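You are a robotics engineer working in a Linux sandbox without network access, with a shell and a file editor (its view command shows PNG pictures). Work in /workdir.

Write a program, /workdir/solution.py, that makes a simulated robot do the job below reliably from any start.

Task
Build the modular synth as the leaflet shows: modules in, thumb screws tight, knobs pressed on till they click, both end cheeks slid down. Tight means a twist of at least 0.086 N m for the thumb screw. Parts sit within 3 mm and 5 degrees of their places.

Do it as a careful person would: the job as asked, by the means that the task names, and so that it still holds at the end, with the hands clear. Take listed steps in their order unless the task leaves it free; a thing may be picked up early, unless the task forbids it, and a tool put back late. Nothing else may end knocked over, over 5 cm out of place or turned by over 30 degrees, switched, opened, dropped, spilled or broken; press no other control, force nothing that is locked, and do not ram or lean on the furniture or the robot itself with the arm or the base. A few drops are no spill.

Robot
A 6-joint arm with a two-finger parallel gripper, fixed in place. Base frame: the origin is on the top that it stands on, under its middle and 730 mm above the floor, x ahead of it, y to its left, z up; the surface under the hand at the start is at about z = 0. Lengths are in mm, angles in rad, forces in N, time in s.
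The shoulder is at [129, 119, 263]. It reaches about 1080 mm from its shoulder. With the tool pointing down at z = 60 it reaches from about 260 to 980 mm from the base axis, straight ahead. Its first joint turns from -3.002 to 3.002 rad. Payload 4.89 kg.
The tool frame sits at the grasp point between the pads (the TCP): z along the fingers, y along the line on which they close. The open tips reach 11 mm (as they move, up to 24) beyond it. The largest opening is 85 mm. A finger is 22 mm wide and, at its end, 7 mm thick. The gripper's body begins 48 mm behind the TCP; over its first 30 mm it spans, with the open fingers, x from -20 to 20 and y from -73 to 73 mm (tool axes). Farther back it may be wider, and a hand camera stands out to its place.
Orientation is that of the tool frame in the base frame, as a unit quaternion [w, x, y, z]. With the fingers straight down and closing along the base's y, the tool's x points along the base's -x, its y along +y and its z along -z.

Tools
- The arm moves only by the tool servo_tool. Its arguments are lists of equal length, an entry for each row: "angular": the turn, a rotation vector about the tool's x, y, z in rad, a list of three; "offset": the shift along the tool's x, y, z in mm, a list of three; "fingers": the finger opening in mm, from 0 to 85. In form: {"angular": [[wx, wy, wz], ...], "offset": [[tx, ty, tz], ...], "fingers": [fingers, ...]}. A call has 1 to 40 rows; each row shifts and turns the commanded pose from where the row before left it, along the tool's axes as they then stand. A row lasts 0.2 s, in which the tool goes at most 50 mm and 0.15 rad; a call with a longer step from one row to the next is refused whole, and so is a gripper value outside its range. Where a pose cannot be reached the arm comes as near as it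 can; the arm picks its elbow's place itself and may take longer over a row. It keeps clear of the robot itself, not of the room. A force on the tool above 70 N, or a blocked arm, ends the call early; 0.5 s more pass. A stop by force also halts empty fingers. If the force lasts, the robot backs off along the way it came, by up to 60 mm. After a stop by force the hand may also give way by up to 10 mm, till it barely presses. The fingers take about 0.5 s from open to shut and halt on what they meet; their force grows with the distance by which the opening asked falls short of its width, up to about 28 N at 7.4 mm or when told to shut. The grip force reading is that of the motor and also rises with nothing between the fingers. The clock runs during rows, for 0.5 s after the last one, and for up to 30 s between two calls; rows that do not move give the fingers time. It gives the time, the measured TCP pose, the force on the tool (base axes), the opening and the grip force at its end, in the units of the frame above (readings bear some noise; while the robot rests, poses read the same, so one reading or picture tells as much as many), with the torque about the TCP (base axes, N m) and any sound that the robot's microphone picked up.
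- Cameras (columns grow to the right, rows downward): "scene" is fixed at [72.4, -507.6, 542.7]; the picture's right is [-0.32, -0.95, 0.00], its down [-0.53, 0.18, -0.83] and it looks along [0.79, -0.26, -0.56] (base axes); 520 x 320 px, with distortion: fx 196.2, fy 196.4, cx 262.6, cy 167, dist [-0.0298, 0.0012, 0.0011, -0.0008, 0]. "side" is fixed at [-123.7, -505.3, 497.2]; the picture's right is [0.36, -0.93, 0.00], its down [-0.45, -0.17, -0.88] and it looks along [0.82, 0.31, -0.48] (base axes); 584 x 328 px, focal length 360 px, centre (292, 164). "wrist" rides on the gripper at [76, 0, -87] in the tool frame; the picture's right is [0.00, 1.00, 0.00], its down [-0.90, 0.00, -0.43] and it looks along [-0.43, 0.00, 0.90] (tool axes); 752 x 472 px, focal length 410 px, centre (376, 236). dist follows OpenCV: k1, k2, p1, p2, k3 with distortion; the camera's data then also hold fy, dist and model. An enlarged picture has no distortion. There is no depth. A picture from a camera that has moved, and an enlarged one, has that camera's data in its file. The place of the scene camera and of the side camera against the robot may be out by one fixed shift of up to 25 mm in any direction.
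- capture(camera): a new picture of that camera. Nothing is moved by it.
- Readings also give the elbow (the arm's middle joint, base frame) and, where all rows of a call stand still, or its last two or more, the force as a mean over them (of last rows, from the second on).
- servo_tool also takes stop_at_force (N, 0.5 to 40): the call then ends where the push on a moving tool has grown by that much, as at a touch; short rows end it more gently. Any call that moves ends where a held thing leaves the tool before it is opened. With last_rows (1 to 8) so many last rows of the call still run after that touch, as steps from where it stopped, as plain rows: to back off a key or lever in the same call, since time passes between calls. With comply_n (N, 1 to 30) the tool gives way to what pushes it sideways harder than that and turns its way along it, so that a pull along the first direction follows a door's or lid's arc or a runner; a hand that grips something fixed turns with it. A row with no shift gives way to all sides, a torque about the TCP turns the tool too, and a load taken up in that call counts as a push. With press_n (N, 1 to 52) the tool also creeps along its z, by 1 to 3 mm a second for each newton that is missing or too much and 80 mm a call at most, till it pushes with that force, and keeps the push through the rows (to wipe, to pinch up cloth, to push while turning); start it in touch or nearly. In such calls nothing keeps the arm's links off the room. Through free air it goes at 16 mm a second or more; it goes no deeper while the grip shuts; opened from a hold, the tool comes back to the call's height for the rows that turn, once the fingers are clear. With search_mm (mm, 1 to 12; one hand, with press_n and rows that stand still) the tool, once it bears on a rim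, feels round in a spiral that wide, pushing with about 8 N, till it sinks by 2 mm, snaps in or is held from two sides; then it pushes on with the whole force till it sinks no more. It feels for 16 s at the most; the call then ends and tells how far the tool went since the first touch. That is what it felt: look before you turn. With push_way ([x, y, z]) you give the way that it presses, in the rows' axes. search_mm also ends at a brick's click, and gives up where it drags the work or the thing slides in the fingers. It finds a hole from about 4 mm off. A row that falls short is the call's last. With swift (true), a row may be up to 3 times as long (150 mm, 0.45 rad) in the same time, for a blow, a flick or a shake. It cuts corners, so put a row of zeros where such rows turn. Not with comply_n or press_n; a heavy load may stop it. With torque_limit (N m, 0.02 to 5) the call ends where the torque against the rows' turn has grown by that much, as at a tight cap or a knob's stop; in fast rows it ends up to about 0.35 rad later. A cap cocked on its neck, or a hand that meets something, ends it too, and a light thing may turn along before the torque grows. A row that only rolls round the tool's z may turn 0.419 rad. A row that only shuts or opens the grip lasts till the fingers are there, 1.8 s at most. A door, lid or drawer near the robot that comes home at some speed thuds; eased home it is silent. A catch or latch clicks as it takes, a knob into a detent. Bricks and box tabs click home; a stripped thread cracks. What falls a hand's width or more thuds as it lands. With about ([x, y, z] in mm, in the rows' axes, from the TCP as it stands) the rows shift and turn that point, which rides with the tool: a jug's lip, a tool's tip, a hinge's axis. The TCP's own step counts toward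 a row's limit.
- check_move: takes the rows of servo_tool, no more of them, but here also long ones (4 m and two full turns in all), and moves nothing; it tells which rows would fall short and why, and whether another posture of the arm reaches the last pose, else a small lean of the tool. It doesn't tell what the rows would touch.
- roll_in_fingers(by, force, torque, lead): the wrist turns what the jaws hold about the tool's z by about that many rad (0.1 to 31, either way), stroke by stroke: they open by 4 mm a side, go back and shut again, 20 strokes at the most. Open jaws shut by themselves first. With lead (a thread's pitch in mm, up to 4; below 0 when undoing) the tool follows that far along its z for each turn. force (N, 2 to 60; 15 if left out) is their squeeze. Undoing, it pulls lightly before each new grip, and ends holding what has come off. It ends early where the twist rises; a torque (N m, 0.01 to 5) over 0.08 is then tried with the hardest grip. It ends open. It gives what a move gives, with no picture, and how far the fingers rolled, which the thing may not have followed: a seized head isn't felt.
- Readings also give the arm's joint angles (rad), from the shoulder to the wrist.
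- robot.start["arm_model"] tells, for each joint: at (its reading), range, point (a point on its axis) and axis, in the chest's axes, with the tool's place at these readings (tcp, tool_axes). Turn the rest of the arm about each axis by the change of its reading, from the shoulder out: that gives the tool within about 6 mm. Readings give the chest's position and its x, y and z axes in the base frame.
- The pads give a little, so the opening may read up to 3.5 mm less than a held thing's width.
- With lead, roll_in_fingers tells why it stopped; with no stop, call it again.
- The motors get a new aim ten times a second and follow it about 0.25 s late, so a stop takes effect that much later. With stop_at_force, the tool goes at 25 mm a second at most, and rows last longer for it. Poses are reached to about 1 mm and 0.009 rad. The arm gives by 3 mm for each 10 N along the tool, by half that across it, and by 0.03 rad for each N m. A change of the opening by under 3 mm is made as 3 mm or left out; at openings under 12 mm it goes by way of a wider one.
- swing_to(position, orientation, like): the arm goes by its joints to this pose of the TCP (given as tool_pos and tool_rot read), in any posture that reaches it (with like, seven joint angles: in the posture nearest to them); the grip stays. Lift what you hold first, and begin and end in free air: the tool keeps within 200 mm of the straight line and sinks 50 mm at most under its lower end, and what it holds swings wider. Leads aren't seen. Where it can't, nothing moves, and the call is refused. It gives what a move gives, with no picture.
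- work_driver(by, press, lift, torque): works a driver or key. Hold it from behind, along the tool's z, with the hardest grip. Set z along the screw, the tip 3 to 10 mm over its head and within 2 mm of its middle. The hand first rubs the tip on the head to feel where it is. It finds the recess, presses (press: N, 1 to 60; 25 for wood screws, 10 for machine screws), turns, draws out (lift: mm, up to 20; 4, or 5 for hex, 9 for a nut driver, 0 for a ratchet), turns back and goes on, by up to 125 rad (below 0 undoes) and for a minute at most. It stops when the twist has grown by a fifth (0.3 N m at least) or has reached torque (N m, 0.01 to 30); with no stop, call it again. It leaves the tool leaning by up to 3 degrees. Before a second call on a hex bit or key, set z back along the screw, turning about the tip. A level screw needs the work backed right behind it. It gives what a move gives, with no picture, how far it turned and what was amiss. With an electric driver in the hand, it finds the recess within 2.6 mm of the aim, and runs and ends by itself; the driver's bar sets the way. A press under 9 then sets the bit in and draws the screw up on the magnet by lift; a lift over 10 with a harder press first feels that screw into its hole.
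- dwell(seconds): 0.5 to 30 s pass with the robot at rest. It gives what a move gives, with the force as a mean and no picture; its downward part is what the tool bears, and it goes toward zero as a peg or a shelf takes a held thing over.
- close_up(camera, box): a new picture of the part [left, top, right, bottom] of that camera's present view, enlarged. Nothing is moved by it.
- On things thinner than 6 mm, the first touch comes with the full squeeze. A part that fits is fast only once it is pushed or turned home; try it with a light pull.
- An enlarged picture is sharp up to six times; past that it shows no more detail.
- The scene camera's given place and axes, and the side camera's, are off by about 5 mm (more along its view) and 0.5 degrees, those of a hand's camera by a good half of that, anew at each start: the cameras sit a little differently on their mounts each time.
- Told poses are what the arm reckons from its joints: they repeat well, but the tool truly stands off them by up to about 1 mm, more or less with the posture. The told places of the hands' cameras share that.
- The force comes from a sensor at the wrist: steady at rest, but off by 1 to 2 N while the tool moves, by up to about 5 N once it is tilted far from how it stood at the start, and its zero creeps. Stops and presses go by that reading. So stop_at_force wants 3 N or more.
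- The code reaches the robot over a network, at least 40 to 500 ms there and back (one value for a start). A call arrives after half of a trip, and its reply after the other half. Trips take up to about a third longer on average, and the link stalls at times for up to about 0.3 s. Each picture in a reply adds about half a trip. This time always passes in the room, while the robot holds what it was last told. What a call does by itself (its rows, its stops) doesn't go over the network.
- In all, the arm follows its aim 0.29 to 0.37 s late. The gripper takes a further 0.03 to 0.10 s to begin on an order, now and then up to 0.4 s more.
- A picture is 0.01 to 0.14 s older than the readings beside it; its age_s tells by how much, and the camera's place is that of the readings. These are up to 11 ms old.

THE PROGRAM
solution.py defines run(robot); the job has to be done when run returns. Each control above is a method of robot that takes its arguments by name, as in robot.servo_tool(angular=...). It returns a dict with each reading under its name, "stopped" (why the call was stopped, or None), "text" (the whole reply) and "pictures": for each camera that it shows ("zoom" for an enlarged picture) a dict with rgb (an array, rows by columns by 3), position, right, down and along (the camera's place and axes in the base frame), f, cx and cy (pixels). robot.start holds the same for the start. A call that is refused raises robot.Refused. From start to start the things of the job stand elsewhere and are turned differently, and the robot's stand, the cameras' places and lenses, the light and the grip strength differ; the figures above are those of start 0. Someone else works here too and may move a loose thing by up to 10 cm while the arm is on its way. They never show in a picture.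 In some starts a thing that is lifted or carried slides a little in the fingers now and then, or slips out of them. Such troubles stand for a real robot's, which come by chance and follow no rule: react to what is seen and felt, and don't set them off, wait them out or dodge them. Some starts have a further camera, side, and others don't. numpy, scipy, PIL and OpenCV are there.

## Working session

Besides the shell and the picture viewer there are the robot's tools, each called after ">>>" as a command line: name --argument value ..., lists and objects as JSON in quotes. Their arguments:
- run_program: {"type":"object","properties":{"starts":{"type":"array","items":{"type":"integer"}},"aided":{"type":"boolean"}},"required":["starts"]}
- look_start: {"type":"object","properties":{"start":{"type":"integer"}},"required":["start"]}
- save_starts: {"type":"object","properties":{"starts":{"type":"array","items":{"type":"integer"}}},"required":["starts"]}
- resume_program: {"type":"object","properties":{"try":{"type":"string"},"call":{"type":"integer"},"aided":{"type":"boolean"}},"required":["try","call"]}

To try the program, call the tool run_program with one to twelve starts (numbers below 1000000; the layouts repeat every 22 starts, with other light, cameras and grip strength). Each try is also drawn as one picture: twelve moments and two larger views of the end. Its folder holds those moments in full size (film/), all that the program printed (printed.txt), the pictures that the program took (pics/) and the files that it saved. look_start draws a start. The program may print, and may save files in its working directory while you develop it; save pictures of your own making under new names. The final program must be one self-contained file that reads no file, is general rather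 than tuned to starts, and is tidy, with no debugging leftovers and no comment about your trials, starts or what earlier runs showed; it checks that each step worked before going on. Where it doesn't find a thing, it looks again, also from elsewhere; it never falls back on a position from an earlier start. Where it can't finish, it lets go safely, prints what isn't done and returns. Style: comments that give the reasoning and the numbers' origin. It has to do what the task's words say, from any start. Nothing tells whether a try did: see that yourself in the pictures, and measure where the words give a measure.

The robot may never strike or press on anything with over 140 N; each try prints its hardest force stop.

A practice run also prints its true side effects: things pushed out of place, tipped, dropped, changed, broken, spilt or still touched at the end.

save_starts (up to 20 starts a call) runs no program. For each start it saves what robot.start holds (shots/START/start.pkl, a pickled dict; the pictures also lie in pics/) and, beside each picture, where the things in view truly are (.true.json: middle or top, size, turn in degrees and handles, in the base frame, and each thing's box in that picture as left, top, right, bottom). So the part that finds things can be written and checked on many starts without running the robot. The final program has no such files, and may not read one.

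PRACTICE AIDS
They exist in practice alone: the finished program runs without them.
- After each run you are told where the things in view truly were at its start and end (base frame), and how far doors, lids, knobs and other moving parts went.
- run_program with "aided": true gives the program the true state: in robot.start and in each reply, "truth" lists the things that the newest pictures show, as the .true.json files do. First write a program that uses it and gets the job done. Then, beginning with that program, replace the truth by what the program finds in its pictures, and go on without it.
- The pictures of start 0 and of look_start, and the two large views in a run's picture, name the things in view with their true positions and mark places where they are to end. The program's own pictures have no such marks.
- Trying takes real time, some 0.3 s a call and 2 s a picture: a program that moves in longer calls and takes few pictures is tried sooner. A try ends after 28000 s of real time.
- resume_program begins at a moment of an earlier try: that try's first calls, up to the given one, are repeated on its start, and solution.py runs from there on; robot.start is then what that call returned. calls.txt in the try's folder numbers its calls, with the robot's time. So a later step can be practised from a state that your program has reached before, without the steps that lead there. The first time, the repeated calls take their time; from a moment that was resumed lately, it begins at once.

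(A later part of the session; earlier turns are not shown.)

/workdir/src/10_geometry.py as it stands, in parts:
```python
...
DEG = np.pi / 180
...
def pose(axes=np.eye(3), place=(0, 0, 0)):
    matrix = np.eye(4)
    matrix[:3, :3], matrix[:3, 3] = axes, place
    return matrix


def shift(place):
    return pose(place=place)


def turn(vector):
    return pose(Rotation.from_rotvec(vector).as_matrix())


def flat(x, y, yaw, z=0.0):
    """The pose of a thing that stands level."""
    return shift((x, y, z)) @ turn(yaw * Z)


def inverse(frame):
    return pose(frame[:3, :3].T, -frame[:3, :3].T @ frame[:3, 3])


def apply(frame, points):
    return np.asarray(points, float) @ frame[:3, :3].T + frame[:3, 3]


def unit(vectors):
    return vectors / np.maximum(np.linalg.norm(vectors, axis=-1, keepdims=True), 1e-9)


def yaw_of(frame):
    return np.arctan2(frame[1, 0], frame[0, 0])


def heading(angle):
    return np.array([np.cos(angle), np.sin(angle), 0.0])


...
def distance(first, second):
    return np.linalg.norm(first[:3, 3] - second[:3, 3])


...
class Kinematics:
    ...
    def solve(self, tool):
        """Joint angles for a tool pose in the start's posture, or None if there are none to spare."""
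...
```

View /workdir/v/a.png

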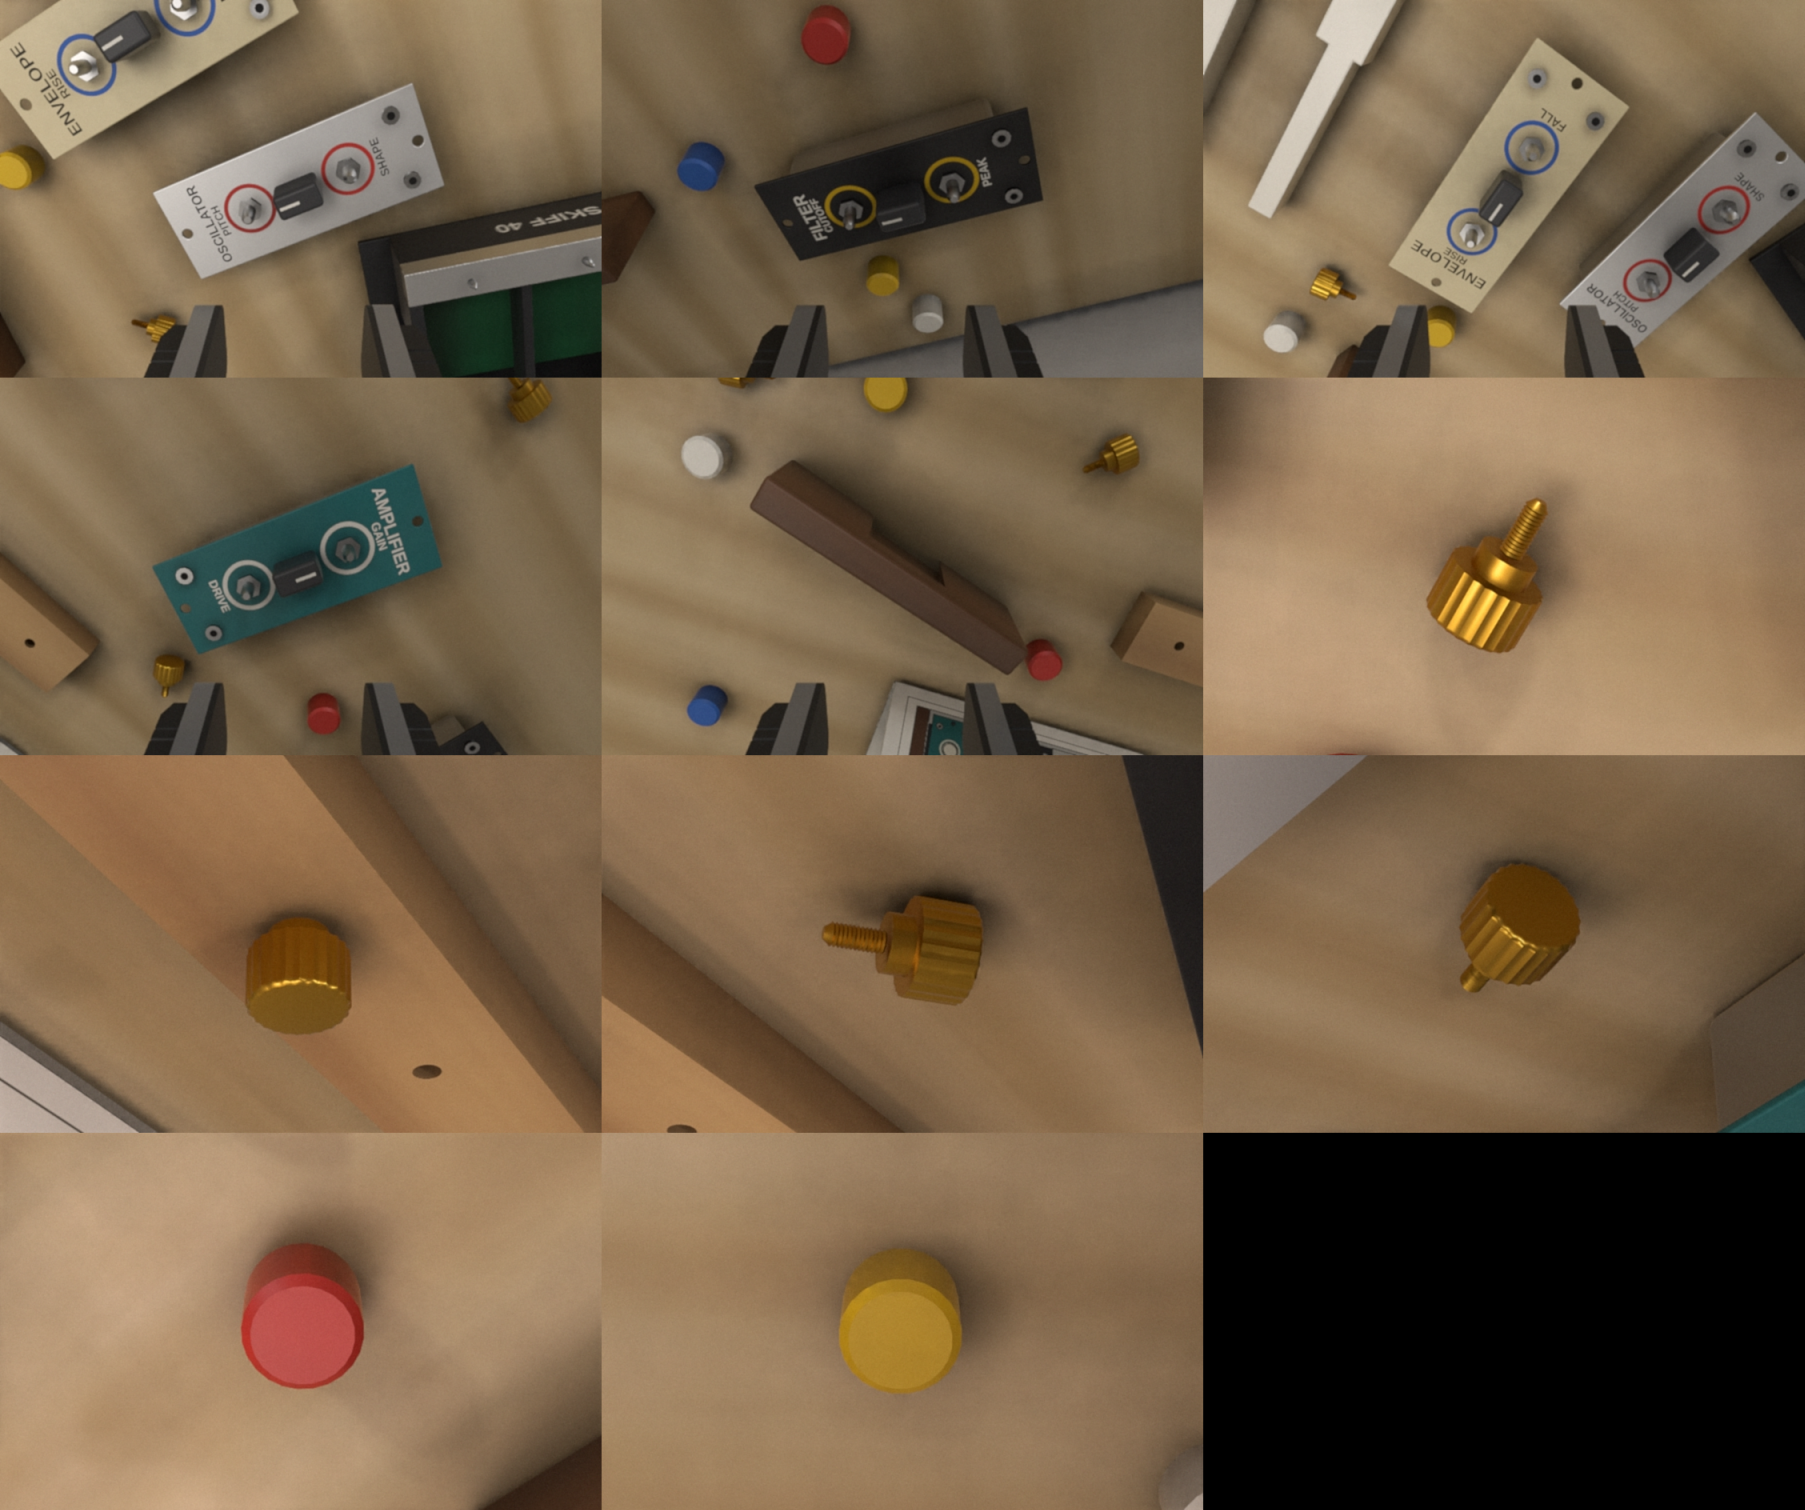

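```bash
cd /workdir && cat > src/20_shapes.py <<'E'


# ------------------------------------------------------------------------------------------------
# Shapes: the kit's parts and the hand, as measured in close pictures from several sides
# ------------------------------------------------------------------------------------------------

def box(xs, ys, zs, is_round=False):
    low, high = np.sort([xs, ys, zs]).T
    return [*(low + high) / 2, *(high - low) / 2, is_round]


def rod(radius, zs, x=0.0, y=0.0):
    return box((x - radius, x + radius), (y - radius, y + radius), zs, True)


def span(half):
    return -half, half


def line(first, second, step=3.0):
    """Edge samples are rows of a point and the edge's direction there."""
    first, second = np.array(first, float), np.array(second, float)
    count = max(1, round(np.linalg.norm(second - first) / step))
    points = first + np.outer((np.arange(count) + 0.5) / count, second - first)
    return np.c_[points, np.tile(unit(second - first), (count, 1))]


def path(corners, step=3.0):
    return np.vstack([line(first, second, step) for first, second in zip(corners, corners[1:])])


def oblong(xs, ys, z, step=3.0):
    return path([(xs[i], ys[j], z) for i, j in ((0, 0), (1, 0), (1, 1), (0, 1), (0, 0))], step)


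def posts(xs, ys, zs):
    return np.vstack([line((x, y, zs[0]), (x, y, zs[1])) for x in xs for y in ys])


def circle(radius, z, x=0.0, y=0.0, count=16):
    angles = (np.arange(count) + 0.5) * 2 * np.pi / count
    cos, sin = np.cos(angles), np.sin(angles)
    return np.c_[x + radius * cos, y + radius * sin, np.full(count, z), -sin, cos, np.zeros(count)]


class Shape:
    """Solids (boxes and rods along z) for touching and hiding, and the edges that a camera sees.

    flanks lists (radius, from, to) for round things, whose outline depends on the line of sight.
    """

    def __init__(self, solids, edges=(np.zeros((0, 6)),), flanks=()):
        solids = np.array(solids, float)
        self.middles, self.halves, self.is_round = solids[:, :3], solids[:, 3:6], solids[:, 6] > 0
        self.edges, self.flanks = np.vstack(edges), flanks
        signs = np.array([(x, y, z) for x in (-1, 1) for y in (-1, 1) for z in (-1, 1)])
        self.corners = self.middles[:, None] + self.halves[:, None] * signs
        self.low, self.high = self.corners.min(axis=(0, 1)), self.corners.max(axis=(0, 1))
        self.middle, self.radius = (self.low + self.high) / 2, np.linalg.norm(self.high - self.low) / 2

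    def gap(self, points):
        """The distance from each point to the nearest solid, below zero inside."""
        offsets = np.abs(points[:, None] - self.middles)
        beyond = offsets - self.halves
        radial = np.hypot(offsets[..., 0], offsets[..., 1]) - self.halves[:, 0]
        beyond[..., 0] = np.where(self.is_round, radial, beyond[..., 0])
        beyond[..., 1] = np.where(self.is_round, -np.inf, beyond[..., 1])
        outside = np.linalg.norm(np.maximum(beyond, 0), axis=2)
        return (outside + np.minimum(beyond.max(axis=2), 0)).min(axis=1)

    def hides(self, eye, points, swell):
        """Which points lie behind the solids, grown by swell, as seen from eye."""
        rays, start, halves = (points - eye)[:, None] + 1e-9, eye - self.middles, self.halves + swell
        first, second = (-halves - start) / rays, (halves - start) / rays
        enter, leave = np.minimum(first, second).max(axis=2), np.maximum(first, second).min(axis=2)
        square = (rays[..., :2] ** 2).sum(axis=2)
        nearest = -(rays[..., :2] * start[:, :2]).sum(axis=2) / square
        chord = nearest ** 2 - ((start[:, :2] ** 2).sum(axis=1) - halves[:, 0] ** 2) / square
        chord = np.where(self.is_round, np.sign(chord) * np.sqrt(np.abs(chord)), np.inf)
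        enter, leave = np.maximum(enter, nearest - chord), np.minimum(leave, nearest + chord)
        return (np.maximum(enter, 0) < np.minimum(leave, 1)).any(axis=1)

    def outline(self, eye):
        edges = [self.edges]
        for radius, low, high in self.flanks:
            reach = np.hypot(eye[0], eye[1])
            for side in (-1, 1) if reach > 2 * radius else ():
                x, y, _ = radius * heading(np.arctan2(eye[1], eye[0]) + side * np.arccos(radius / reach))
                edges.append(line((x, y, low), (x, y, high), step=0.8))
        return np.vstack(edges)

    def skin(self, index, step):
        """Points about step apart all over one solid."""
        half = self.halves[index]
        axes = [np.linspace(-size, size, int(np.ceil(2 * size / step)) + 1) for size in half]
        points = np.stack(np.meshgrid(*axes), axis=-1).reshape(-1, 3)
        points = points[(np.abs(points) > half - 1e-6).any(axis=1)]
        if self.is_round[index]:
            points[:, :2] *= half[0] / np.maximum(np.hypot(points[:, :1], points[:, 1:2]), half[0])
        return points + self.middles[index]


# The skiff: x along its rails, y towards the rear rail, which has the threaded holes.
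BAYS = (-77.0, -25.7, 25.7, 77.0)
RAIL_TOP, RAIL_END, FLOOR_TOP = 52.0, 107.0, 4.0
HOLE_Y, SHAFT_Y, JACK = 59.0, 25.0, (16.0, -51.0)
SKIFF = Shape(
    [box(span(RAIL_END), span(68.8), (0, RAIL_TOP)), box(span(124), span(69), (0, FLOOR_TOP)),
     box(span(113.2), span(24), (0, 49.5))],
    [oblong(span(RAIL_END), (side * 51.2, side * 68.8), RAIL_TOP) for side in (-1, 1)]
    + [circle(2.2, RAIL_TOP, x, HOLE_Y, count=10) for x in BAYS])

# A module: a can under a panel with a handle and two shafts. Its y is the skiff's once it is seated.
PANEL_TOP, PANEL_THICK = 28.0, 2.0
MODULE = Shape(
    [box(span(25), span(64.2), (PANEL_TOP - PANEL_THICK, PANEL_TOP)), box(span(22), span(50), (0, 26.5)),
     box(span(6), span(11), (27, 47.5))]
    + [rod(radius, (27, top), 0, y) for y in span(SHAFT_Y) for radius, top in ((3, 43), (5.5, 31))]
    + [rod(4, (27, 30.7), x, JACK[1]) for x in span(JACK[0])],
    [oblong(span(25), span(64.2), PANEL_TOP)]
    + [circle(radius, PANEL_TOP, 0, y, count=24) for y in span(SHAFT_Y) for radius in (10.6, 12.5)]
    + [circle(2.75, PANEL_TOP, 0, y, count=10) for y in span(HOLE_Y)]
    + [circle(radius, 30.7, x, JACK[1], count=10) for x in span(JACK[0]) for radius in (1.8, 4)])

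# An end cheek: its slot opens downward and towards -x.
CHEEK_HALF, CHEEK_TOP = 8.0, 56.0
CHEEK = Shape(
    [box(span(CHEEK_HALF), span(69), (0, CHEEK_TOP))],
    [oblong(span(CHEEK_HALF), span(69), CHEEK_TOP), posts(span(CHEEK_HALF), span(69), (0, CHEEK_TOP)),
     path([(-8, 21, 0), (-8, 69, 0), (8, 69, 0), (8, -69, 0), (-8, -69, 0), (-8, -21, 0)]),
     path([(-8, 21, 0), (-8, 21, 46), (-8, -21, 46), (-8, -21, 0)])])

# A thumb screw stands on its tip: shank, collar and knurled head.
SCREW = Shape(
    [rod(2, (0, 10.5)), rod(5, (10, 14.5)), rod(8, (14, 24))],
    [circle(8, 14, count=32), circle(8, 24, count=32), circle(5, 10, count=20), circle(1, 0, count=8)],
    [(2, 1.5, 10), (5, 10, 14), (8, 14, 24)])

KNOB_TOP = 17.0
KNOB = Shape(
    [rod(9.5, (0, 15.8)), rod(8.3, (15, KNOB_TOP))],
    [circle(9.5, 0, count=32), circle(9.5, 15.8, count=32), circle(8.3, KNOB_TOP, count=32)],
    [(9.5, 0, 15.8)])

# A wooden strip, in whose holes screws may stand.
STRIP_TOP, STRIP_HOLES = 18.0, (-75.0, -25.0, 25.0, 75.0)
STRIP = Shape(
    [box(span(100), span(17.8), (0, STRIP_TOP))],
    [oblong(span(100), span(17.8), STRIP_TOP)] + [circle(2.5, STRIP_TOP, x, count=8) for x in STRIP_HOLES])

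# A leaflet's sheet, from the middle of its lower edge. It leans back by 30 degrees on a hollow stand.
LEAFLET_HALF, LEAFLET_LENGTH, LEAFLET_LEAN, LEAFLET_FOOT = 210.0, 304.0, 30 * DEG, 195.0
LEAFLET = Shape(
    [box(span(LEAFLET_HALF), (-60, 0), (0, LEAFLET_LENGTH))],
    [path([(x, 0, z) for x, z in ((-LEAFLET_HALF, LEAFLET_LENGTH), (-LEAFLET_HALF, 0), (LEAFLET_HALF, 0),
                                  (LEAFLET_HALF, LEAFLET_LENGTH))], step=8)])

PAD_HALF, PAD_THICK = 11.0, 7.0


def tip_depth(opening):
    """How far the fingertips reach beyond the TCP. They swing on links of 57 mm, farthest near 10 mm."""
    return 24 - 57.15 + np.sqrt(57.15 ** 2 - (opening / 2 - 4.9) ** 2)


class Hand:
    """The gripper, its camera and the last wrist joint in the tool frame, at one opening."""

    def __init__(self, opening):
        tip, inner = tip_depth(opening), opening / 2
        # Each solid with the room that it has to keep and the spacing of the points that stand for it.
        parts = [(box(span(20), span(40), (-95, -46)), 5, 15), (rod(38, (-135, -78)), 6, 14),
                 (rod(40, (-200, -135)), 10, 20), (box((36, 99), span(13), (-120, -83)), 6, 12),
                 (box((-56, -36), span(20), (-126, -82)), 6, 14)]
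        for side in (-1, 1):
            def finger(half, near, far, zs):
                return box(span(half), (side * near, side * far), zs)
            parts += [(finger(PAD_HALF, inner, inner + PAD_THICK, (tip - 37.5, tip)), 0.7, 5),
                      (finger(7.5, inner + PAD_THICK, inner + 13.5, (tip - 40, tip - 4.5)), 1.2, 6),
                      (finger(14, inner, inner + 33, (tip - 58, tip - 39)), 3, 10),
                      (finger(15, 35, 62 + opening / 8, (-85, tip - 55)), 5, 15)]
        self.shape = Shape([solid for solid, _, _ in parts])
        skins = [self.shape.skin(index, step) for index, (_, _, step) in enumerate(parts)]
        self.points = np.vstack(skins)
        self.room = np.concatenate([np.full(len(skin), part[1]) for skin, part in zip(skins, parts)])
        # What can come between the camera and the work: the fingers, with their links' front edges.
        self.fingers = Shape([solid for solid, _, _ in parts[5:]])


@functools.cache
def hand_at(opening):
    return Hand(opening)


class Thing:
    """A shape at a pose. Parts that are built in ride on the skiff, and remember their seat on it."""

    def __init__(self, name, shape, frame):
        self.name, self.shape, self.frame = name, shape, frame

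    def at(self, frame):
        return Thing(self.name, self.shape, frame)

    @property
    def middle(self):
        return apply(self.frame, self.shape.middle)

    def gap(self, points):
        return self.shape.gap(apply(inverse(self.frame), points))

    def hides(self, eye, points, swell):
        into = inverse(self.frame)
        return self.shape.hides(apply(into, eye), apply(into, points), swell)
E
cat > src/30_fit.py <<'E'


# ------------------------------------------------------------------------------------------------
# Measuring: a shape's edges are laid on the edges in pictures
# ------------------------------------------------------------------------------------------------

class Mount:
    """How the wrist camera truly sits against where it is told to be. All pictures share one."""

    def __init__(self):
        self.error = np.eye(4)


class Picture:
    def __init__(self, data, mount, tool, opening):
        axes = Rotation.from_matrix(np.array([data["right"], data["down"], data["along"]]).T).as_matrix()
        self.told, self.mount, self.tool = pose(axes, data["position"]), mount, tool
        self.focal, self.centre = data["f"], np.array([data["cx"], data["cy"]])
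        self.size = np.array(data["rgb"].shape[1::-1])
        # In logarithms, dim light and a colour cast are only offsets. The 10 tames the grain in black.
        self.shades = cv2.GaussianBlur(np.log(data["rgb"].astype(np.float32) + 10), (0, 0), 0.7)
        self.fingers = Thing("fingers", hand_at(round(opening)).fingers, tool)

    @property
    def camera(self):
        return self.told @ self.mount.error

    @property
    def eye(self):
        return self.camera[:3, 3]

    def project(self, points):
        local = apply(inverse(self.camera), points)
        return self.centre + self.focal * local[..., :2] / np.maximum(local[..., 2:], 1e-3)

    def sample(self, points, image=None):
        """The image's values where the points show; NaN outside of it."""
        pixels = self.project(points).astype(np.float32) - PIXEL_MIDDLE
        image = self.shades if image is None else image
        values = cv2.remap(image, pixels.reshape(len(pixels), -1, 2), None, cv2.INTER_LINEAR,
                           borderMode=cv2.BORDER_CONSTANT, borderValue=(np.nan,) * 4)
        return values.reshape(pixels.shape[:-1] + image.shape[2:])

    def shows(self, points, thing, others):
        """Which points on a thing are within the picture and in plain sight."""
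        pixels = self.project(points)
        seen = ((pixels > 3) & (pixels < self.size - 3)).all(axis=1) & ~thing.hides(self.eye, points, -0.25)
        sight = unit(thing.middle - self.eye)
        for other in [self.fingers, *others]:
            aside = np.linalg.norm(np.cross(other.middle - self.eye, sight))
            if seen.any() and other is not thing and aside < other.shape.radius + thing.shape.radius:
                seen[seen] = ~other.hides(self.eye, points[seen], 0.6 if other is self.fingers else -0.25)
        return seen


PIXEL_MIDDLE = 0.5


class Trace:
    """What one picture shows across each visible bit of a thing's edges, within reach mm of them."""

    def __init__(self, thing, picture, others, reach):
        edges = thing.shape.outline(apply(inverse(thing.frame), picture.eye))
        points, along = apply(thing.frame, edges[:, :3]), edges[:, 3:] @ thing.frame[:3, :3].T
        across = np.cross(unit(points - picture.eye), along)
        keep = picture.shows(points, thing, others) & (np.linalg.norm(across, axis=1) > 0.25)
        self.picture, self.points, self.across = picture, points[keep], unit(across[keep])
        pixel = np.linalg.norm(thing.middle - picture.eye) / picture.focal
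        # An edge is found to under a pixel; the shapes themselves are true to about 0.15 mm.
        self.noise = max(0.6 * pixel, 0.15)
        step = max(0.7 * pixel, 0.08)
        self.steps = np.arange(-int(reach / step) - 3, int(reach / step) + 4) * step
        self.peaks = self.places = np.zeros((0, len(self.steps)))
        if keep.any():
            lines = self.points[:, None] + self.steps[:, None] * self.across[:, None]
            shades = np.mean([picture.sample(lines + pixel * aside * along[keep, None]) for aside in (-1.5, 0, 1.5)], 0)
            slope = np.nan_to_num(np.linalg.norm(np.gradient(shades, axis=1), axis=2)) * pixel / step
            before, after = np.roll(slope, 1, axis=1), np.roll(slope, -1, axis=1)
            is_peak = (slope > before) & (slope >= after)
            is_peak[:, [0, 1, -2, -1]] = False
            # Grain and soft shadows stay under 0.02 a pixel; the faintest true edges have about 0.04.
            self.peaks = is_peak * slope ** 4 / (slope ** 4 + 0.035 ** 4) * (1 - 0.3 / (1 + 8 * slope))
            self.places = self.steps + step * (after - before) / np.where(is_peak, 4 * slope - 2 * (before + after), np.inf)

    def score(self, moves, blur):
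        """How much edge lies under the samples for each row of moves, which shifts each one across."""
        nearness = np.exp(-0.5 * ((self.steps[:, None] - self.steps) / max(blur, self.noise)) ** 2)
        spread = (self.peaks[:, None] * nearness).max(axis=2)
        index = np.rint((moves - self.steps[0]) / (self.steps[1] - self.steps[0])).astype(int)
        inside = (index >= 0) & (index < len(self.steps))
        return (spread[np.arange(len(spread)), index * inside] * inside).sum(axis=1)

    def nearest(self, moves, blur):
        """For each sample, shifted across by its move: where the best edge near it is, and its weight."""
        weights = self.peaks * np.exp(-0.5 * ((self.places - moves[:, None]) / blur) ** 2)
        best = np.arange(len(weights)), weights.argmax(axis=1)
        return self.places[best], weights[best]


def twisted(frame, pivot, twist):
    """A pose shifted by twist[:3] and turned about the pivot by twist[3:], in the base's axes."""
    return shift(pivot + twist[:3]) @ turn(twist[3:]) @ shift(-pivot) @ frame


def settle(traces, slopes, start):
    """Least squares on the nearest edges, from start. Each unknown is expected within about 1."""
    unknowns = start
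    for blur in (3.0, 2.5, 2.0, 1.5, 1.5):
        matrix, vector = np.eye(len(start)), np.zeros(len(start))
        for trace, slope in zip(traces, slopes):
            places, weights = trace.nearest(slope @ unknowns, blur * trace.noise)
            # Neighbouring samples share their errors, so ten of them count as one.
            weighted = slope.T * weights / trace.noise ** 2 / 10
            matrix, vector = matrix + weighted @ slope, vector + weighted @ places
        unknowns = np.linalg.solve(matrix, vector)
    return unknowns


def support(thing, pictures, others):
    """The share of a thing's visible edges that the pictures bear out; none if little is visible."""
    traces = [Trace(thing, picture, others, 1.0) for picture in pictures]
    weights = np.concatenate([trace.nearest(np.zeros(len(trace.points)), 2 * trace.noise)[1] for trace in traces])
    return weights.sum() / max(len(weights), 30)


def fit(thing, pictures, others, twists, pivot=None, reach=6.0):
    """The thing moved to where its edges match best.

    It may move along each of the twists by up to its length, which shifts edges by about reach.
    The first three are searched on a grid, coarse and then fine, and then all are settled.
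    """
    pivot, twists = thing.middle if pivot is None else pivot, np.array(twists)
    searched = min(3, len(twists))
    grid = np.stack(np.meshgrid(*[np.linspace(-1, 1, 13)] * searched), axis=-1).reshape(-1, searched)
    for scale in (1.0, 0.3, 0.0):
        traces = [Trace(thing, picture, others, max(1.6 * reach * scale, 1.5)) for picture in pictures]
        traces = [trace for trace in traces if len(trace.points)]
        if not traces:
            break
        slopes = [np.c_[trace.across, np.cross(trace.points - pivot, trace.across)] @ twists.T for trace in traces]
        unknowns = np.zeros(len(twists))
        if scale:
            scores = sum(trace.score(scale * grid @ slope[:, :searched].T, scale * reach / 7)
                         for trace, slope in zip(traces, slopes))
            # Among equal matches, the least move wins.
            unknowns[:searched] = scale * grid[np.argmax(scores * (1 - 0.02 * (grid ** 2).sum(axis=1)))]
        if scale < 1:
            unknowns = settle(traces, slopes, unknowns)
        thing = thing.at(twisted(thing.frame, pivot, unknowns @ twists))
    return thing


def fit_resting(thing, pictures, others, reach=6.0):
    """Fit a thing that can only slide and spin on what it rests on."""
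    twists = [[reach, 0, 0, 0, 0, 0], [0, reach, 0, 0, 0, 0]]
    if not thing.shape.flanks or abs(thing.frame[2, 2]) < 0.9:
        twists.append([0, 0, 0, 0, 0, min(reach / thing.shape.radius, 0.35)])
    return fit(thing, pictures, others, twists, reach=reach)


def calibrate(mount, skiff, pictures, others):
    """Find the camera's error on its mount from several views of the skiff, which is returned refitted.

    The error is the same in the camera's axes for all views, while the skiff's is the same in the
    base's axes; turning and tilting the hand between the views tells the two apart.
    """
    # Each view alone first: the skiff as it seems to stand there is where its edges are to be sought.
    free = np.diag([8, 8, 0, 0, 0, 0.0])[[0, 1]].tolist() + [[0, 0, 0, 0, 0, 0.04], [0, 0, 6, 0, 0, 0],
                                                              [0, 0, 0, 0.01, 0, 0], [0, 0, 0, 0, 0.01, 0]]
    seeming = [fit(skiff, [picture], others, free, reach=8) for picture in pictures]
    traces = [Trace(view, picture, others, 1.5) for view, picture in zip(seeming, pictures)]
    found = []
    for view, trace in zip(seeming, traces):
        places, weights = trace.nearest(np.zeros(len(trace.points)), 2 * trace.noise)
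        into = inverse(trace.picture.camera)
        found.append((apply(inverse(view.frame), trace.points),
                      apply(into, trace.points + places[:, None] * trace.across),
                      trace.across @ into[:3, :3].T, np.sqrt(weights / 10) / trace.noise))
    # The expected sizes: the task gives the camera's, and the table is within a millimetre of z = 0.
    sizes = np.array([4, 4, 4, 0.005, 0.005, 0.005, 20, 20, 0.5, 0.001, 0.001, 0.1])

    def poses(unknowns):
        values = unknowns * sizes
        return shift(values[:3]) @ turn(values[3:6]), twisted(skiff.frame, skiff.middle, values[6:])

    def misses(unknowns):
        error, frame = poses(unknowns)
        rows = [((apply(inverse(picture.told @ error) @ frame, model) - seen) * across).sum(axis=1) * weight
                for picture, (model, seen, across, weight) in zip(pictures, found)]
        return np.concatenate([*rows, unknowns])

    mount.error, frame = poses(optimize.least_squares(misses, np.zeros(12), loss="soft_l1").x)
    return skiff.at(frame)
E
sed -i '1i import functools\n' src/10_geometry.py
cat > dv.py <<'E'
import glob,pickle,time,sys
exec(''.join(open(f).read() for f in sorted(glob.glob('/workdir/src/*.py'))))
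np.set_printoptions(precision=2,suppress=True,linewidth=200)
def load(s):
    m,tr,log=pickle.load(open(f'/workdir/data/log{s}.pkl','rb')); mount=Mount(); seen=[]
    for l in log:
        if l['name'][0]!='g':
            l['P']=Picture(l['pic'],mount,l['tool'],l['w']); l['P'].rgb=l['pic']['rgb']
    for l in log[:8]:
        for t in l['truth']:
            if not any(t['name']==o['name'] and t['centre']==o['centre'] for o in seen): seen.append(t)
    return mount,log,seen
def true_thing(t):
    n=t['name']; x,y,z=t['centre']; yaw=t['yaw']*DEG
    if 'skiff' in n: return Thing('skiff',SKIFF,flat(x,y,yaw))
    if 'module' in n: return Thing(n.split()[0],MODULE,flat(x,y,yaw,26. if z>45 else 0))
    if 'cheek' in n: return Thing('cheek',CHEEK,flat(x,y,yaw))
    if 'knob' in n: return Thing(n,KNOB,flat(x,y,0,0 if z<12 else z-8.5))
    if 'screw' in n: return Thing('screw',SCREW,flat(x,y,0,z-12) if z>12 else flat(x,y,yaw,8)@turn(np.pi/2*Y)@shift(-12*Z))
def overlay(P,things,others=(),k=2,crop=True):
    im=cv2.resize(P.rgb[...,::-1].copy(),None,fx=k,fy=k,interpolation=cv2.INTER_CUBIC); allp=[]
    for th in things:
        tr=Trace(th,P,others,1.)
        if not len(tr.points): continue
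        pl,w=tr.nearest(np.zeros(len(tr.points)),2*tr.noise)
        for p,ww in zip(P.project(tr.points)-PIXEL_MIDDLE,w):
            q=(p+.5)*k-.5; allp.append(q); cv2.circle(im,(int(q[0]*16),int(q[1]*16)),20,(0,255,0) if ww>.4 else (255,0,255),-1,cv2.LINE_AA,4)
    if crop and allp:
        a=np.maximum(np.min(allp,0)-25,0).astype(int); b=(np.max(allp,0)+25).astype(int); im=im[a[1]:b[1],a[0]:b[0]]
    return im
def sheet(ims,n,w,h,out='/workdir/v/a.png'):
    M=np.zeros((h*((len(ims)+n-1)//n),w*n,3),np.uint8)
    for i,im in enumerate(ims):
        s=min(w/im.shape[1],h/im.shape[0]); im=cv2.resize(im,(max(1,int(im.shape[1]*s)),max(1,int(im.shape[0]*s))),interpolation=cv2.INTER_AREA)
        M[i//n*h:i//n*h+im.shape[0],i%n*w:i%n*w+im.shape[1]]=im
    cv2.imwrite(out,M)
def err(m): return np.r_[m.error[:3,3],Rotation.from_matrix(m.error[:3,:3]).as_rotvec()/DEG]
E
cat > t1.py <<'E'
from dv import *
import dv
for pm in (0.5,0.0):
  dv.PIXEL_MIDDLE=pm
  for s in range(13):
    mount,log,seen=load(s); T=[true_thing(t) for t in seen]; sk=[t for t in T if t.name=='skiff'][0]
    C=[l['P'] for l in log if l['name'][0]=='c']; t0=time.time()
    k=calibrate(mount,sk,C,[]); k=calibrate(mount,k,C,[])
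    d=[fit_resting(k,[p],[],2).frame[:2,3]-k.frame[:2,3] for p in C]
    print(s,err(mount),'sk',k.frame[:3,3]-sk.frame[:3,3],round((yaw_of(inverse(sk.frame)@k.frame))/DEG,2),'sup',np.array([support(k,[p],[]) for p in C]),np.linalg.norm(d,axis=1),round(time.time()-t0,1))
E
python t1.py
```

```text
0 [ 2.28  2.34 -0.9  -0.01  0.16  0.05] sk [-0.7  -0.93 -0.27] -0.18 sup [0.81 0.84 0.78 0.86 0.83] [0.27 0.02 0.04 0.1  0.11] 0.8
1 [-0.32 -0.29 -0.03 -0.23  0.07  0.21] sk [-0.26 -1.09 -0.27] -0.05 sup [0.9  0.9  0.92 0.91 0.9 ] [0.23 0.07 0.21 0.14 0.1 ] 0.7
2 [-0.53  1.86  5.07  0.12  0.18  0.03] sk [ 0.08 -0.35  0.56] -0.18 sup [0.92 0.9  0.91 0.92] [0.14 0.23 0.03 0.11] 0.7
3 [ 0.91  0.57 -4.14 -0.32  0.28 -0.15] sk [ 0.56 -0.24 -0.22] 0.34 sup [0.81 0.82 0.81 0.83 0.83] [0.19 0.5  0.06 0.05 0.4 ] 0.7
4 [ 1.71  0.71  0.02 -0.17 -0.04  0.16] sk [ 0.01 -1.3   0.03] -0.43 sup [0.92 0.91 0.92 0.92 0.92] [0.29 0.06 0.37 0.16 0.13] 0.8
5 [-0.53  0.27  3.78 -0.04 -0.02  0.3 ] sk [-0.    0.06 -0.11] -0.26 sup [0.9  0.87 0.9  0.9  0.9 ] [0.02 0.18 0.15 0.04 0.08] 0.7
6 [-0.03  0.01  4.21  0.07 -0.07 -0.03] sk [0.81 0.27 0.1 ] 0.11 sup [0.91 0.89 0.89 0.91 0.91] [0.24 0.18 0.04 0.08 0.04] 0.7
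7 [ 0.75 -0.68 -2.76 -0.25  0.33  0.13] sk [-0.9  -0.2   0.74] -0.03 sup [0.88 0.87 0.91 0.9 ] [0.04 0.12 0.05 0.16] 0.5Traceback (most recent call last):
  File "/workdir/t1.py", line 6, in <module>
    mount,log,seen=load(s); T=[true_thing(t) for t in seen]; sk=[t for t in T if t.name=='skiff'][0]
                                                                                 ^^^^^^
AttributeError: 'NoneType' object has no attribute 'name'
```

```bash
cd /workdir && python - <<'E'
from dv import *
import collections
c=collections.Counter()
for s in range(13):
    mount,log,seen=load(s)
    for t in seen:
        if true_thing(t) is None: print(s,t)
    print(s,len(seen),end='; ')
E
sed -i "s/if not any(t\['name'\]==o\['name'\] and t\['centre'\]==o\['centre'\] for o in seen): seen.append(t)/if true_thing(t) and not any(t['name']==o['name'] and t['centre']==o['centre'] for o in seen): seen.append(t)/" dv.py; python t1.py | cut -c1-150 | tail -18
```

```text
0 18; 1 16; 2 17; 3 16; 4 18; 5 17; 6 16; 7 18; 8 {'name': 'white g piano key', 'centre': [232.0, -269.0, 10.0], 'size': [22.0, 140.0, 20.0], 'yaw': -179.0, 'tilt': 0, 'foot_top_z': [0.0, 20.0]}
8 {'name': 'black piano key', 'centre': [175.0, -423.0, 16.0], 'size': [11.0, 87.0, 32.0], 'yaw': 178.0, 'tilt': 0, 'foot_top_z': [0.0, 32.0]}
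8 21; 9 16; 10 16; 11 17; 12 18; 8 [-1.2   1.35 -1.33  0.05  0.1   0.  ] sk [-0.74 -0.5   0.56] 0.07 sup [0.91 0.91 0.89 0.92 0.92] [0.3  0.04 0.08 0.14 0.05] 0.7
9 [ 1.25 -0.26  6.47  0.09 -0.09 -0.08] sk [0.31 0.97 0.45] 0.46 sup [0.83 0.84 0.83 0.84 0.75] [0.27 0.09 0.1  0.22 0.55] 0.7
10 [-1.65 -1.82 -1.76  0.22 -0.26  0.03] sk [-1.25  0.05  0.75] -0.11 sup [0.91 0.9  0.92 0.91] [0.08 0.02 0.05 0.13] 0.6
11 [-3.08 -0.34  1.3  -0.06 -0.19 -0.17] sk [-0.33  0.18 -0.38] -0.52 sup [0.81 0.82 0.78 0.86 0.82] [0.04 0.16 0.06 0.07 0.19] 0.7
12 [ 0.5  -0.46 -2.68  0.11 -0.04  0.13] sk [ 1.05 -0.07  0.24] -0.34 sup [0.89 0.88 0.87 0.91 0.9 ] [0.35 0.27 0.27 0.01 0.04] 0.8
0 [ 2.29  2.34 -0.94 -0.05  0.2   0.03] sk [-0.71 -0.94 -0.29] -0.15 sup [0.81 0.84 0.78 0.86 0.83] [0.3  0.01 0.05 0.07 0.14] 0.7
1 [-0.3  -0.26 -0.07 -0.27  0.1   0.22] sk [-0.26 -1.09 -0.28] -0.06 sup [0.9  0.9  0.91 0.91 0.9 ] [0.24 0.06 0.22 0.14 0.11] 0.6
2 [-0.55  1.31  4.94 -0.03  0.23  0.01] sk [ 0.04 -0.5   0.54] -0.15 sup [0.92 0.9  0.9  0.91] [0.21 0.2  0.15 0.13] 0.7
3 [ 1.37  0.62 -4.27 -0.37  0.18  0.14] sk [ 0.77 -0.18 -0.14] 0.04 sup [0.82 0.82 0.8  0.82 0.84] [0.23 0.56 0.47 0.22 0.24] 0.7
4 [ 1.74  0.74 -0.02 -0.21 -0.01  0.16] sk [ 0.01 -1.3   0.02] -0.43 sup [0.92 0.91 0.92 0.92 0.92] [0.31 0.07 0.38 0.14 0.13] 0.8
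5 [-0.48  0.41  3.72 -0.06  0.02  0.25] sk [-0.03  0.09 -0.08] -0.21 sup [0.9  0.87 0.91 0.9  0.9 ] [0.01 0.18 0.14 0.05 0.1 ] 0.8
6 [-0.01 -0.    4.18  0.03 -0.04 -0.02] sk [0.81 0.26 0.08] 0.09 sup [0.91 0.89 0.89 0.91 0.91] [0.24 0.17 0.04 0.08 0.02] 0.7
7 [ 0.83 -0.65 -2.81 -0.29  0.35  0.14] sk [-0.9  -0.19  0.75] -0.04 sup [0.88 0.87 0.91 0.9 ] [0.04 0.13 0.07 0.15] 0.6
8 [-1.17  1.38 -1.37  0.01  0.13  0.  ] sk [-0.74 -0.49  0.55] 0.07 sup [0.91 0.91 0.89 0.92 0.92] [0.31 0.03 0.07 0.13 0.07] 0.7
9 [ 2.12 -1.93  5.07 -0.21 -0.17 -0.31] sk [ 0.25  0.76 -0.  ] 0.62 sup [0.52 0.8  0.76 0.68 0.56] [0.58 0.35 0.32 0.48 0.59] 0.7
10 [-1.57 -1.8  -1.81  0.18 -0.24  0.04] sk [-1.26  0.06  0.76] -0.12 sup [0.91 0.9  0.92 0.91] [0.07 0.03 0.04 0.12] 0.6
11 [-3.06 -0.3   1.27 -0.09 -0.15 -0.16] sk [-0.33  0.18 -0.38] -0.52 sup [0.81 0.82 0.78 0.86 0.82] [0.06 0.18 0.06 0.05 0.17] 0.8
12 [ 0.53 -0.42 -2.72  0.07 -0.01  0.14] sk [ 1.05 -0.07  0.24] -0.34 sup [0.89 0.88 0.87 0.91 0.9 ] [0.35 0.28 0.27 0.02 0.05] 0.8
```

```bash
cd /workdir && python - <<'E'
s=open('src/30_fit.py').read()
i=s.index("    free = np.diag([8, 8"); j=s.index("    traces = [Trace(view, picture")
s=s[:i]+'''    seeming = [fit(skiff, [picture], others, twists_along(picture.camera, (8, 8, 12), (0.01,) * 3), reach=8)
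               for picture in pictures]
'''+s[j:]
s=s.replace('''def settle(traces''','''def twists_along(frame, shifts, turns):
    """Six twists: shifts along a frame's axes and turns about them, of the given sizes."""
    return np.kron(np.eye(2), frame[:3, :3].T) * np.r_[shifts, turns][:, None]


def settle(traces''')
open('src/30_fit.py','w').write(s)
E
cat > t1.py <<'E'
from dv import *
cal={}
for s in range(13):
    mount,log,seen=load(s); T=[true_thing(t) for t in seen]; sk=[t for t in T if t.name=='skiff'][0]
    C=[l['P'] for l in log if l['name'][0]=='c']; t0=time.time()
    k=fit_resting(sk,[l['P'] for l in log[:8]],[]); 
    k=calibrate(mount,k,C,[]); e1=err(mount); k=calibrate(mount,k,C,[])
    d=[fit_resting(k,[p],[],2).frame[:2,3]-k.frame[:2,3] for p in C]
    print(s,err(mount),round(np.abs(e1-err(mount)).max(),2),'sk',k.frame[:3,3]-sk.frame[:3,3],round((yaw_of(inverse(sk.frame)@k.frame))/DEG,2),'sup',np.array([support(k,[p],[]) for p in C]),np.linalg.norm(d,axis=1))
    cal[s]=(mount.error,k.frame)
pickle.dump(cal,open('data/cal.pkl','wb'))
ims=[]
for s,names in ((3,('c1','c3','oscill','filter','cheek')),(9,('screw','red','white'))):
    mount,log,seen=load(s); mount.error=cal[s][0]; T=[true_thing(t) for t in seen]
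    for n in names:
        for l in [l for l in log if (n in l['name'][3:] or n==l['name'])][:4 if n=='screw' else 1]:
            th=true_thing(l['thing']) if 'thing' in l else Thing('skiff',SKIFF,cal[s][1])
            O=[t for t in T if distance(t.frame,th.frame)>3]
            f=fit_resting(th,[l['P']],O); print(s,l['name'],f.frame[:3,3]-th.frame[:3,3],round(support(f,[l['P']],O),2))
            ims.append(overlay(l['P'],[f],O,k=3))
sheet(ims,4,480,400)
E
python t1.py
```

```text
0 [ 2.31  2.28 -0.89 -0.02  0.15  0.04] 0.12 sk [-0.72 -0.95 -0.29] -0.17 sup [0.81 0.84 0.78 0.86 0.83] [0.25 0.   0.06 0.09 0.11]
1 [-0.33 -0.3  -0.03 -0.24  0.07  0.21] 0.15 sk [-0.26 -1.1  -0.27] -0.05 sup [0.9  0.9  0.92 0.91 0.9 ] [0.23 0.07 0.2  0.14 0.1 ]
2 [-0.57  1.87  5.14  0.13  0.19  0.04] 0.29 sk [ 0.09 -0.36  0.48] -0.18 sup [0.92 0.9  0.91 0.92] [0.15 0.22 0.04 0.1 ]
3 [ 0.94  0.68 -4.23 -0.31  0.27 -0.1 ] 0.05 sk [ 0.59 -0.22 -0.12] 0.29 sup [0.81 0.82 0.81 0.83 0.83] [0.2  0.45 0.1  0.1  0.36]
4 [ 1.71  0.71  0.02 -0.17 -0.04  0.16] 0.07 sk [ 0.01 -1.3   0.03] -0.43 sup [0.92 0.91 0.92 0.92 0.92] [0.29 0.06 0.37 0.16 0.13]
5 [-0.48  0.44  3.75 -0.01 -0.02  0.26] 0.1 sk [-0.02  0.1  -0.06] -0.23 sup [0.9  0.87 0.91 0.9  0.9 ] [0.02 0.18 0.13 0.03 0.1 ]
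6 [-0.03 -0.06  4.23  0.06 -0.08 -0.01] 0.06 sk [0.82 0.25 0.06] 0.08 sup [0.91 0.89 0.89 0.91 0.91] [0.24 0.17 0.04 0.06 0.03]
7 [ 0.75 -0.68 -2.76 -0.25  0.33  0.13] 0.12 sk [-0.9  -0.2   0.74] -0.03 sup [0.88 0.87 0.91 0.9 ] [0.04 0.12 0.06 0.16]
8 [-1.2   1.35 -1.33  0.05  0.1   0.  ] 0.03 sk [-0.74 -0.5   0.56] 0.07 sup [0.91 0.91 0.89 0.92 0.92] [0.3  0.04 0.08 0.14 0.05]
9 [ 1.32  0.28  6.85  0.18 -0.06 -0.12] 0.09 sk [0.51 1.14 0.58] 0.5 sup [0.85 0.85 0.83 0.85 0.86] [0.12 0.16 0.07 0.02 0.28]
10 [-1.61 -1.76 -1.78  0.22 -0.27  0.05] 1.03 sk [-1.25  0.07  0.78] -0.12 sup [0.91 0.9  0.92 0.91] [0.08 0.03 0.03 0.13]
11 [-3.09 -0.32  1.3  -0.06 -0.18 -0.17] 0.14 sk [-0.34  0.18 -0.37] -0.52 sup [0.81 0.82 0.78 0.86 0.82] [0.05 0.17 0.07 0.06 0.2 ]
12 [ 0.5  -0.43 -2.68  0.11 -0.04  0.13] 0.11 sk [ 1.05 -0.06  0.25] -0.33 sup [0.89 0.88 0.87 0.91 0.9 ] [0.35 0.28 0.27 0.01 0.04]
3 c1 [-0.2 -0.4  0. ] 0.83
3 c3 [0.06 0.07 0.  ] 0.83
3 p4 oscillator module [ 0.02  0.16 -0.  ] 0.85
3 p13 filter module [0.22 0.53 0.  ] 0.68
3 p3 wooden end cheek [ 0.04 -2.    0.  ] 0.51
9 p3 thumb screw [0.32 0.24 0.  ] 0.73
9 p6 thumb screw [-0.14  1.22  0.  ] 0.62
9 p7 thumb screw [1.39 0.87 0.  ] 0.71
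9 p8 thumb screw [1.02 0.29 0.  ] 0.74
9 p2 red knob [0.81 0.41 0.  ] 0.73
```

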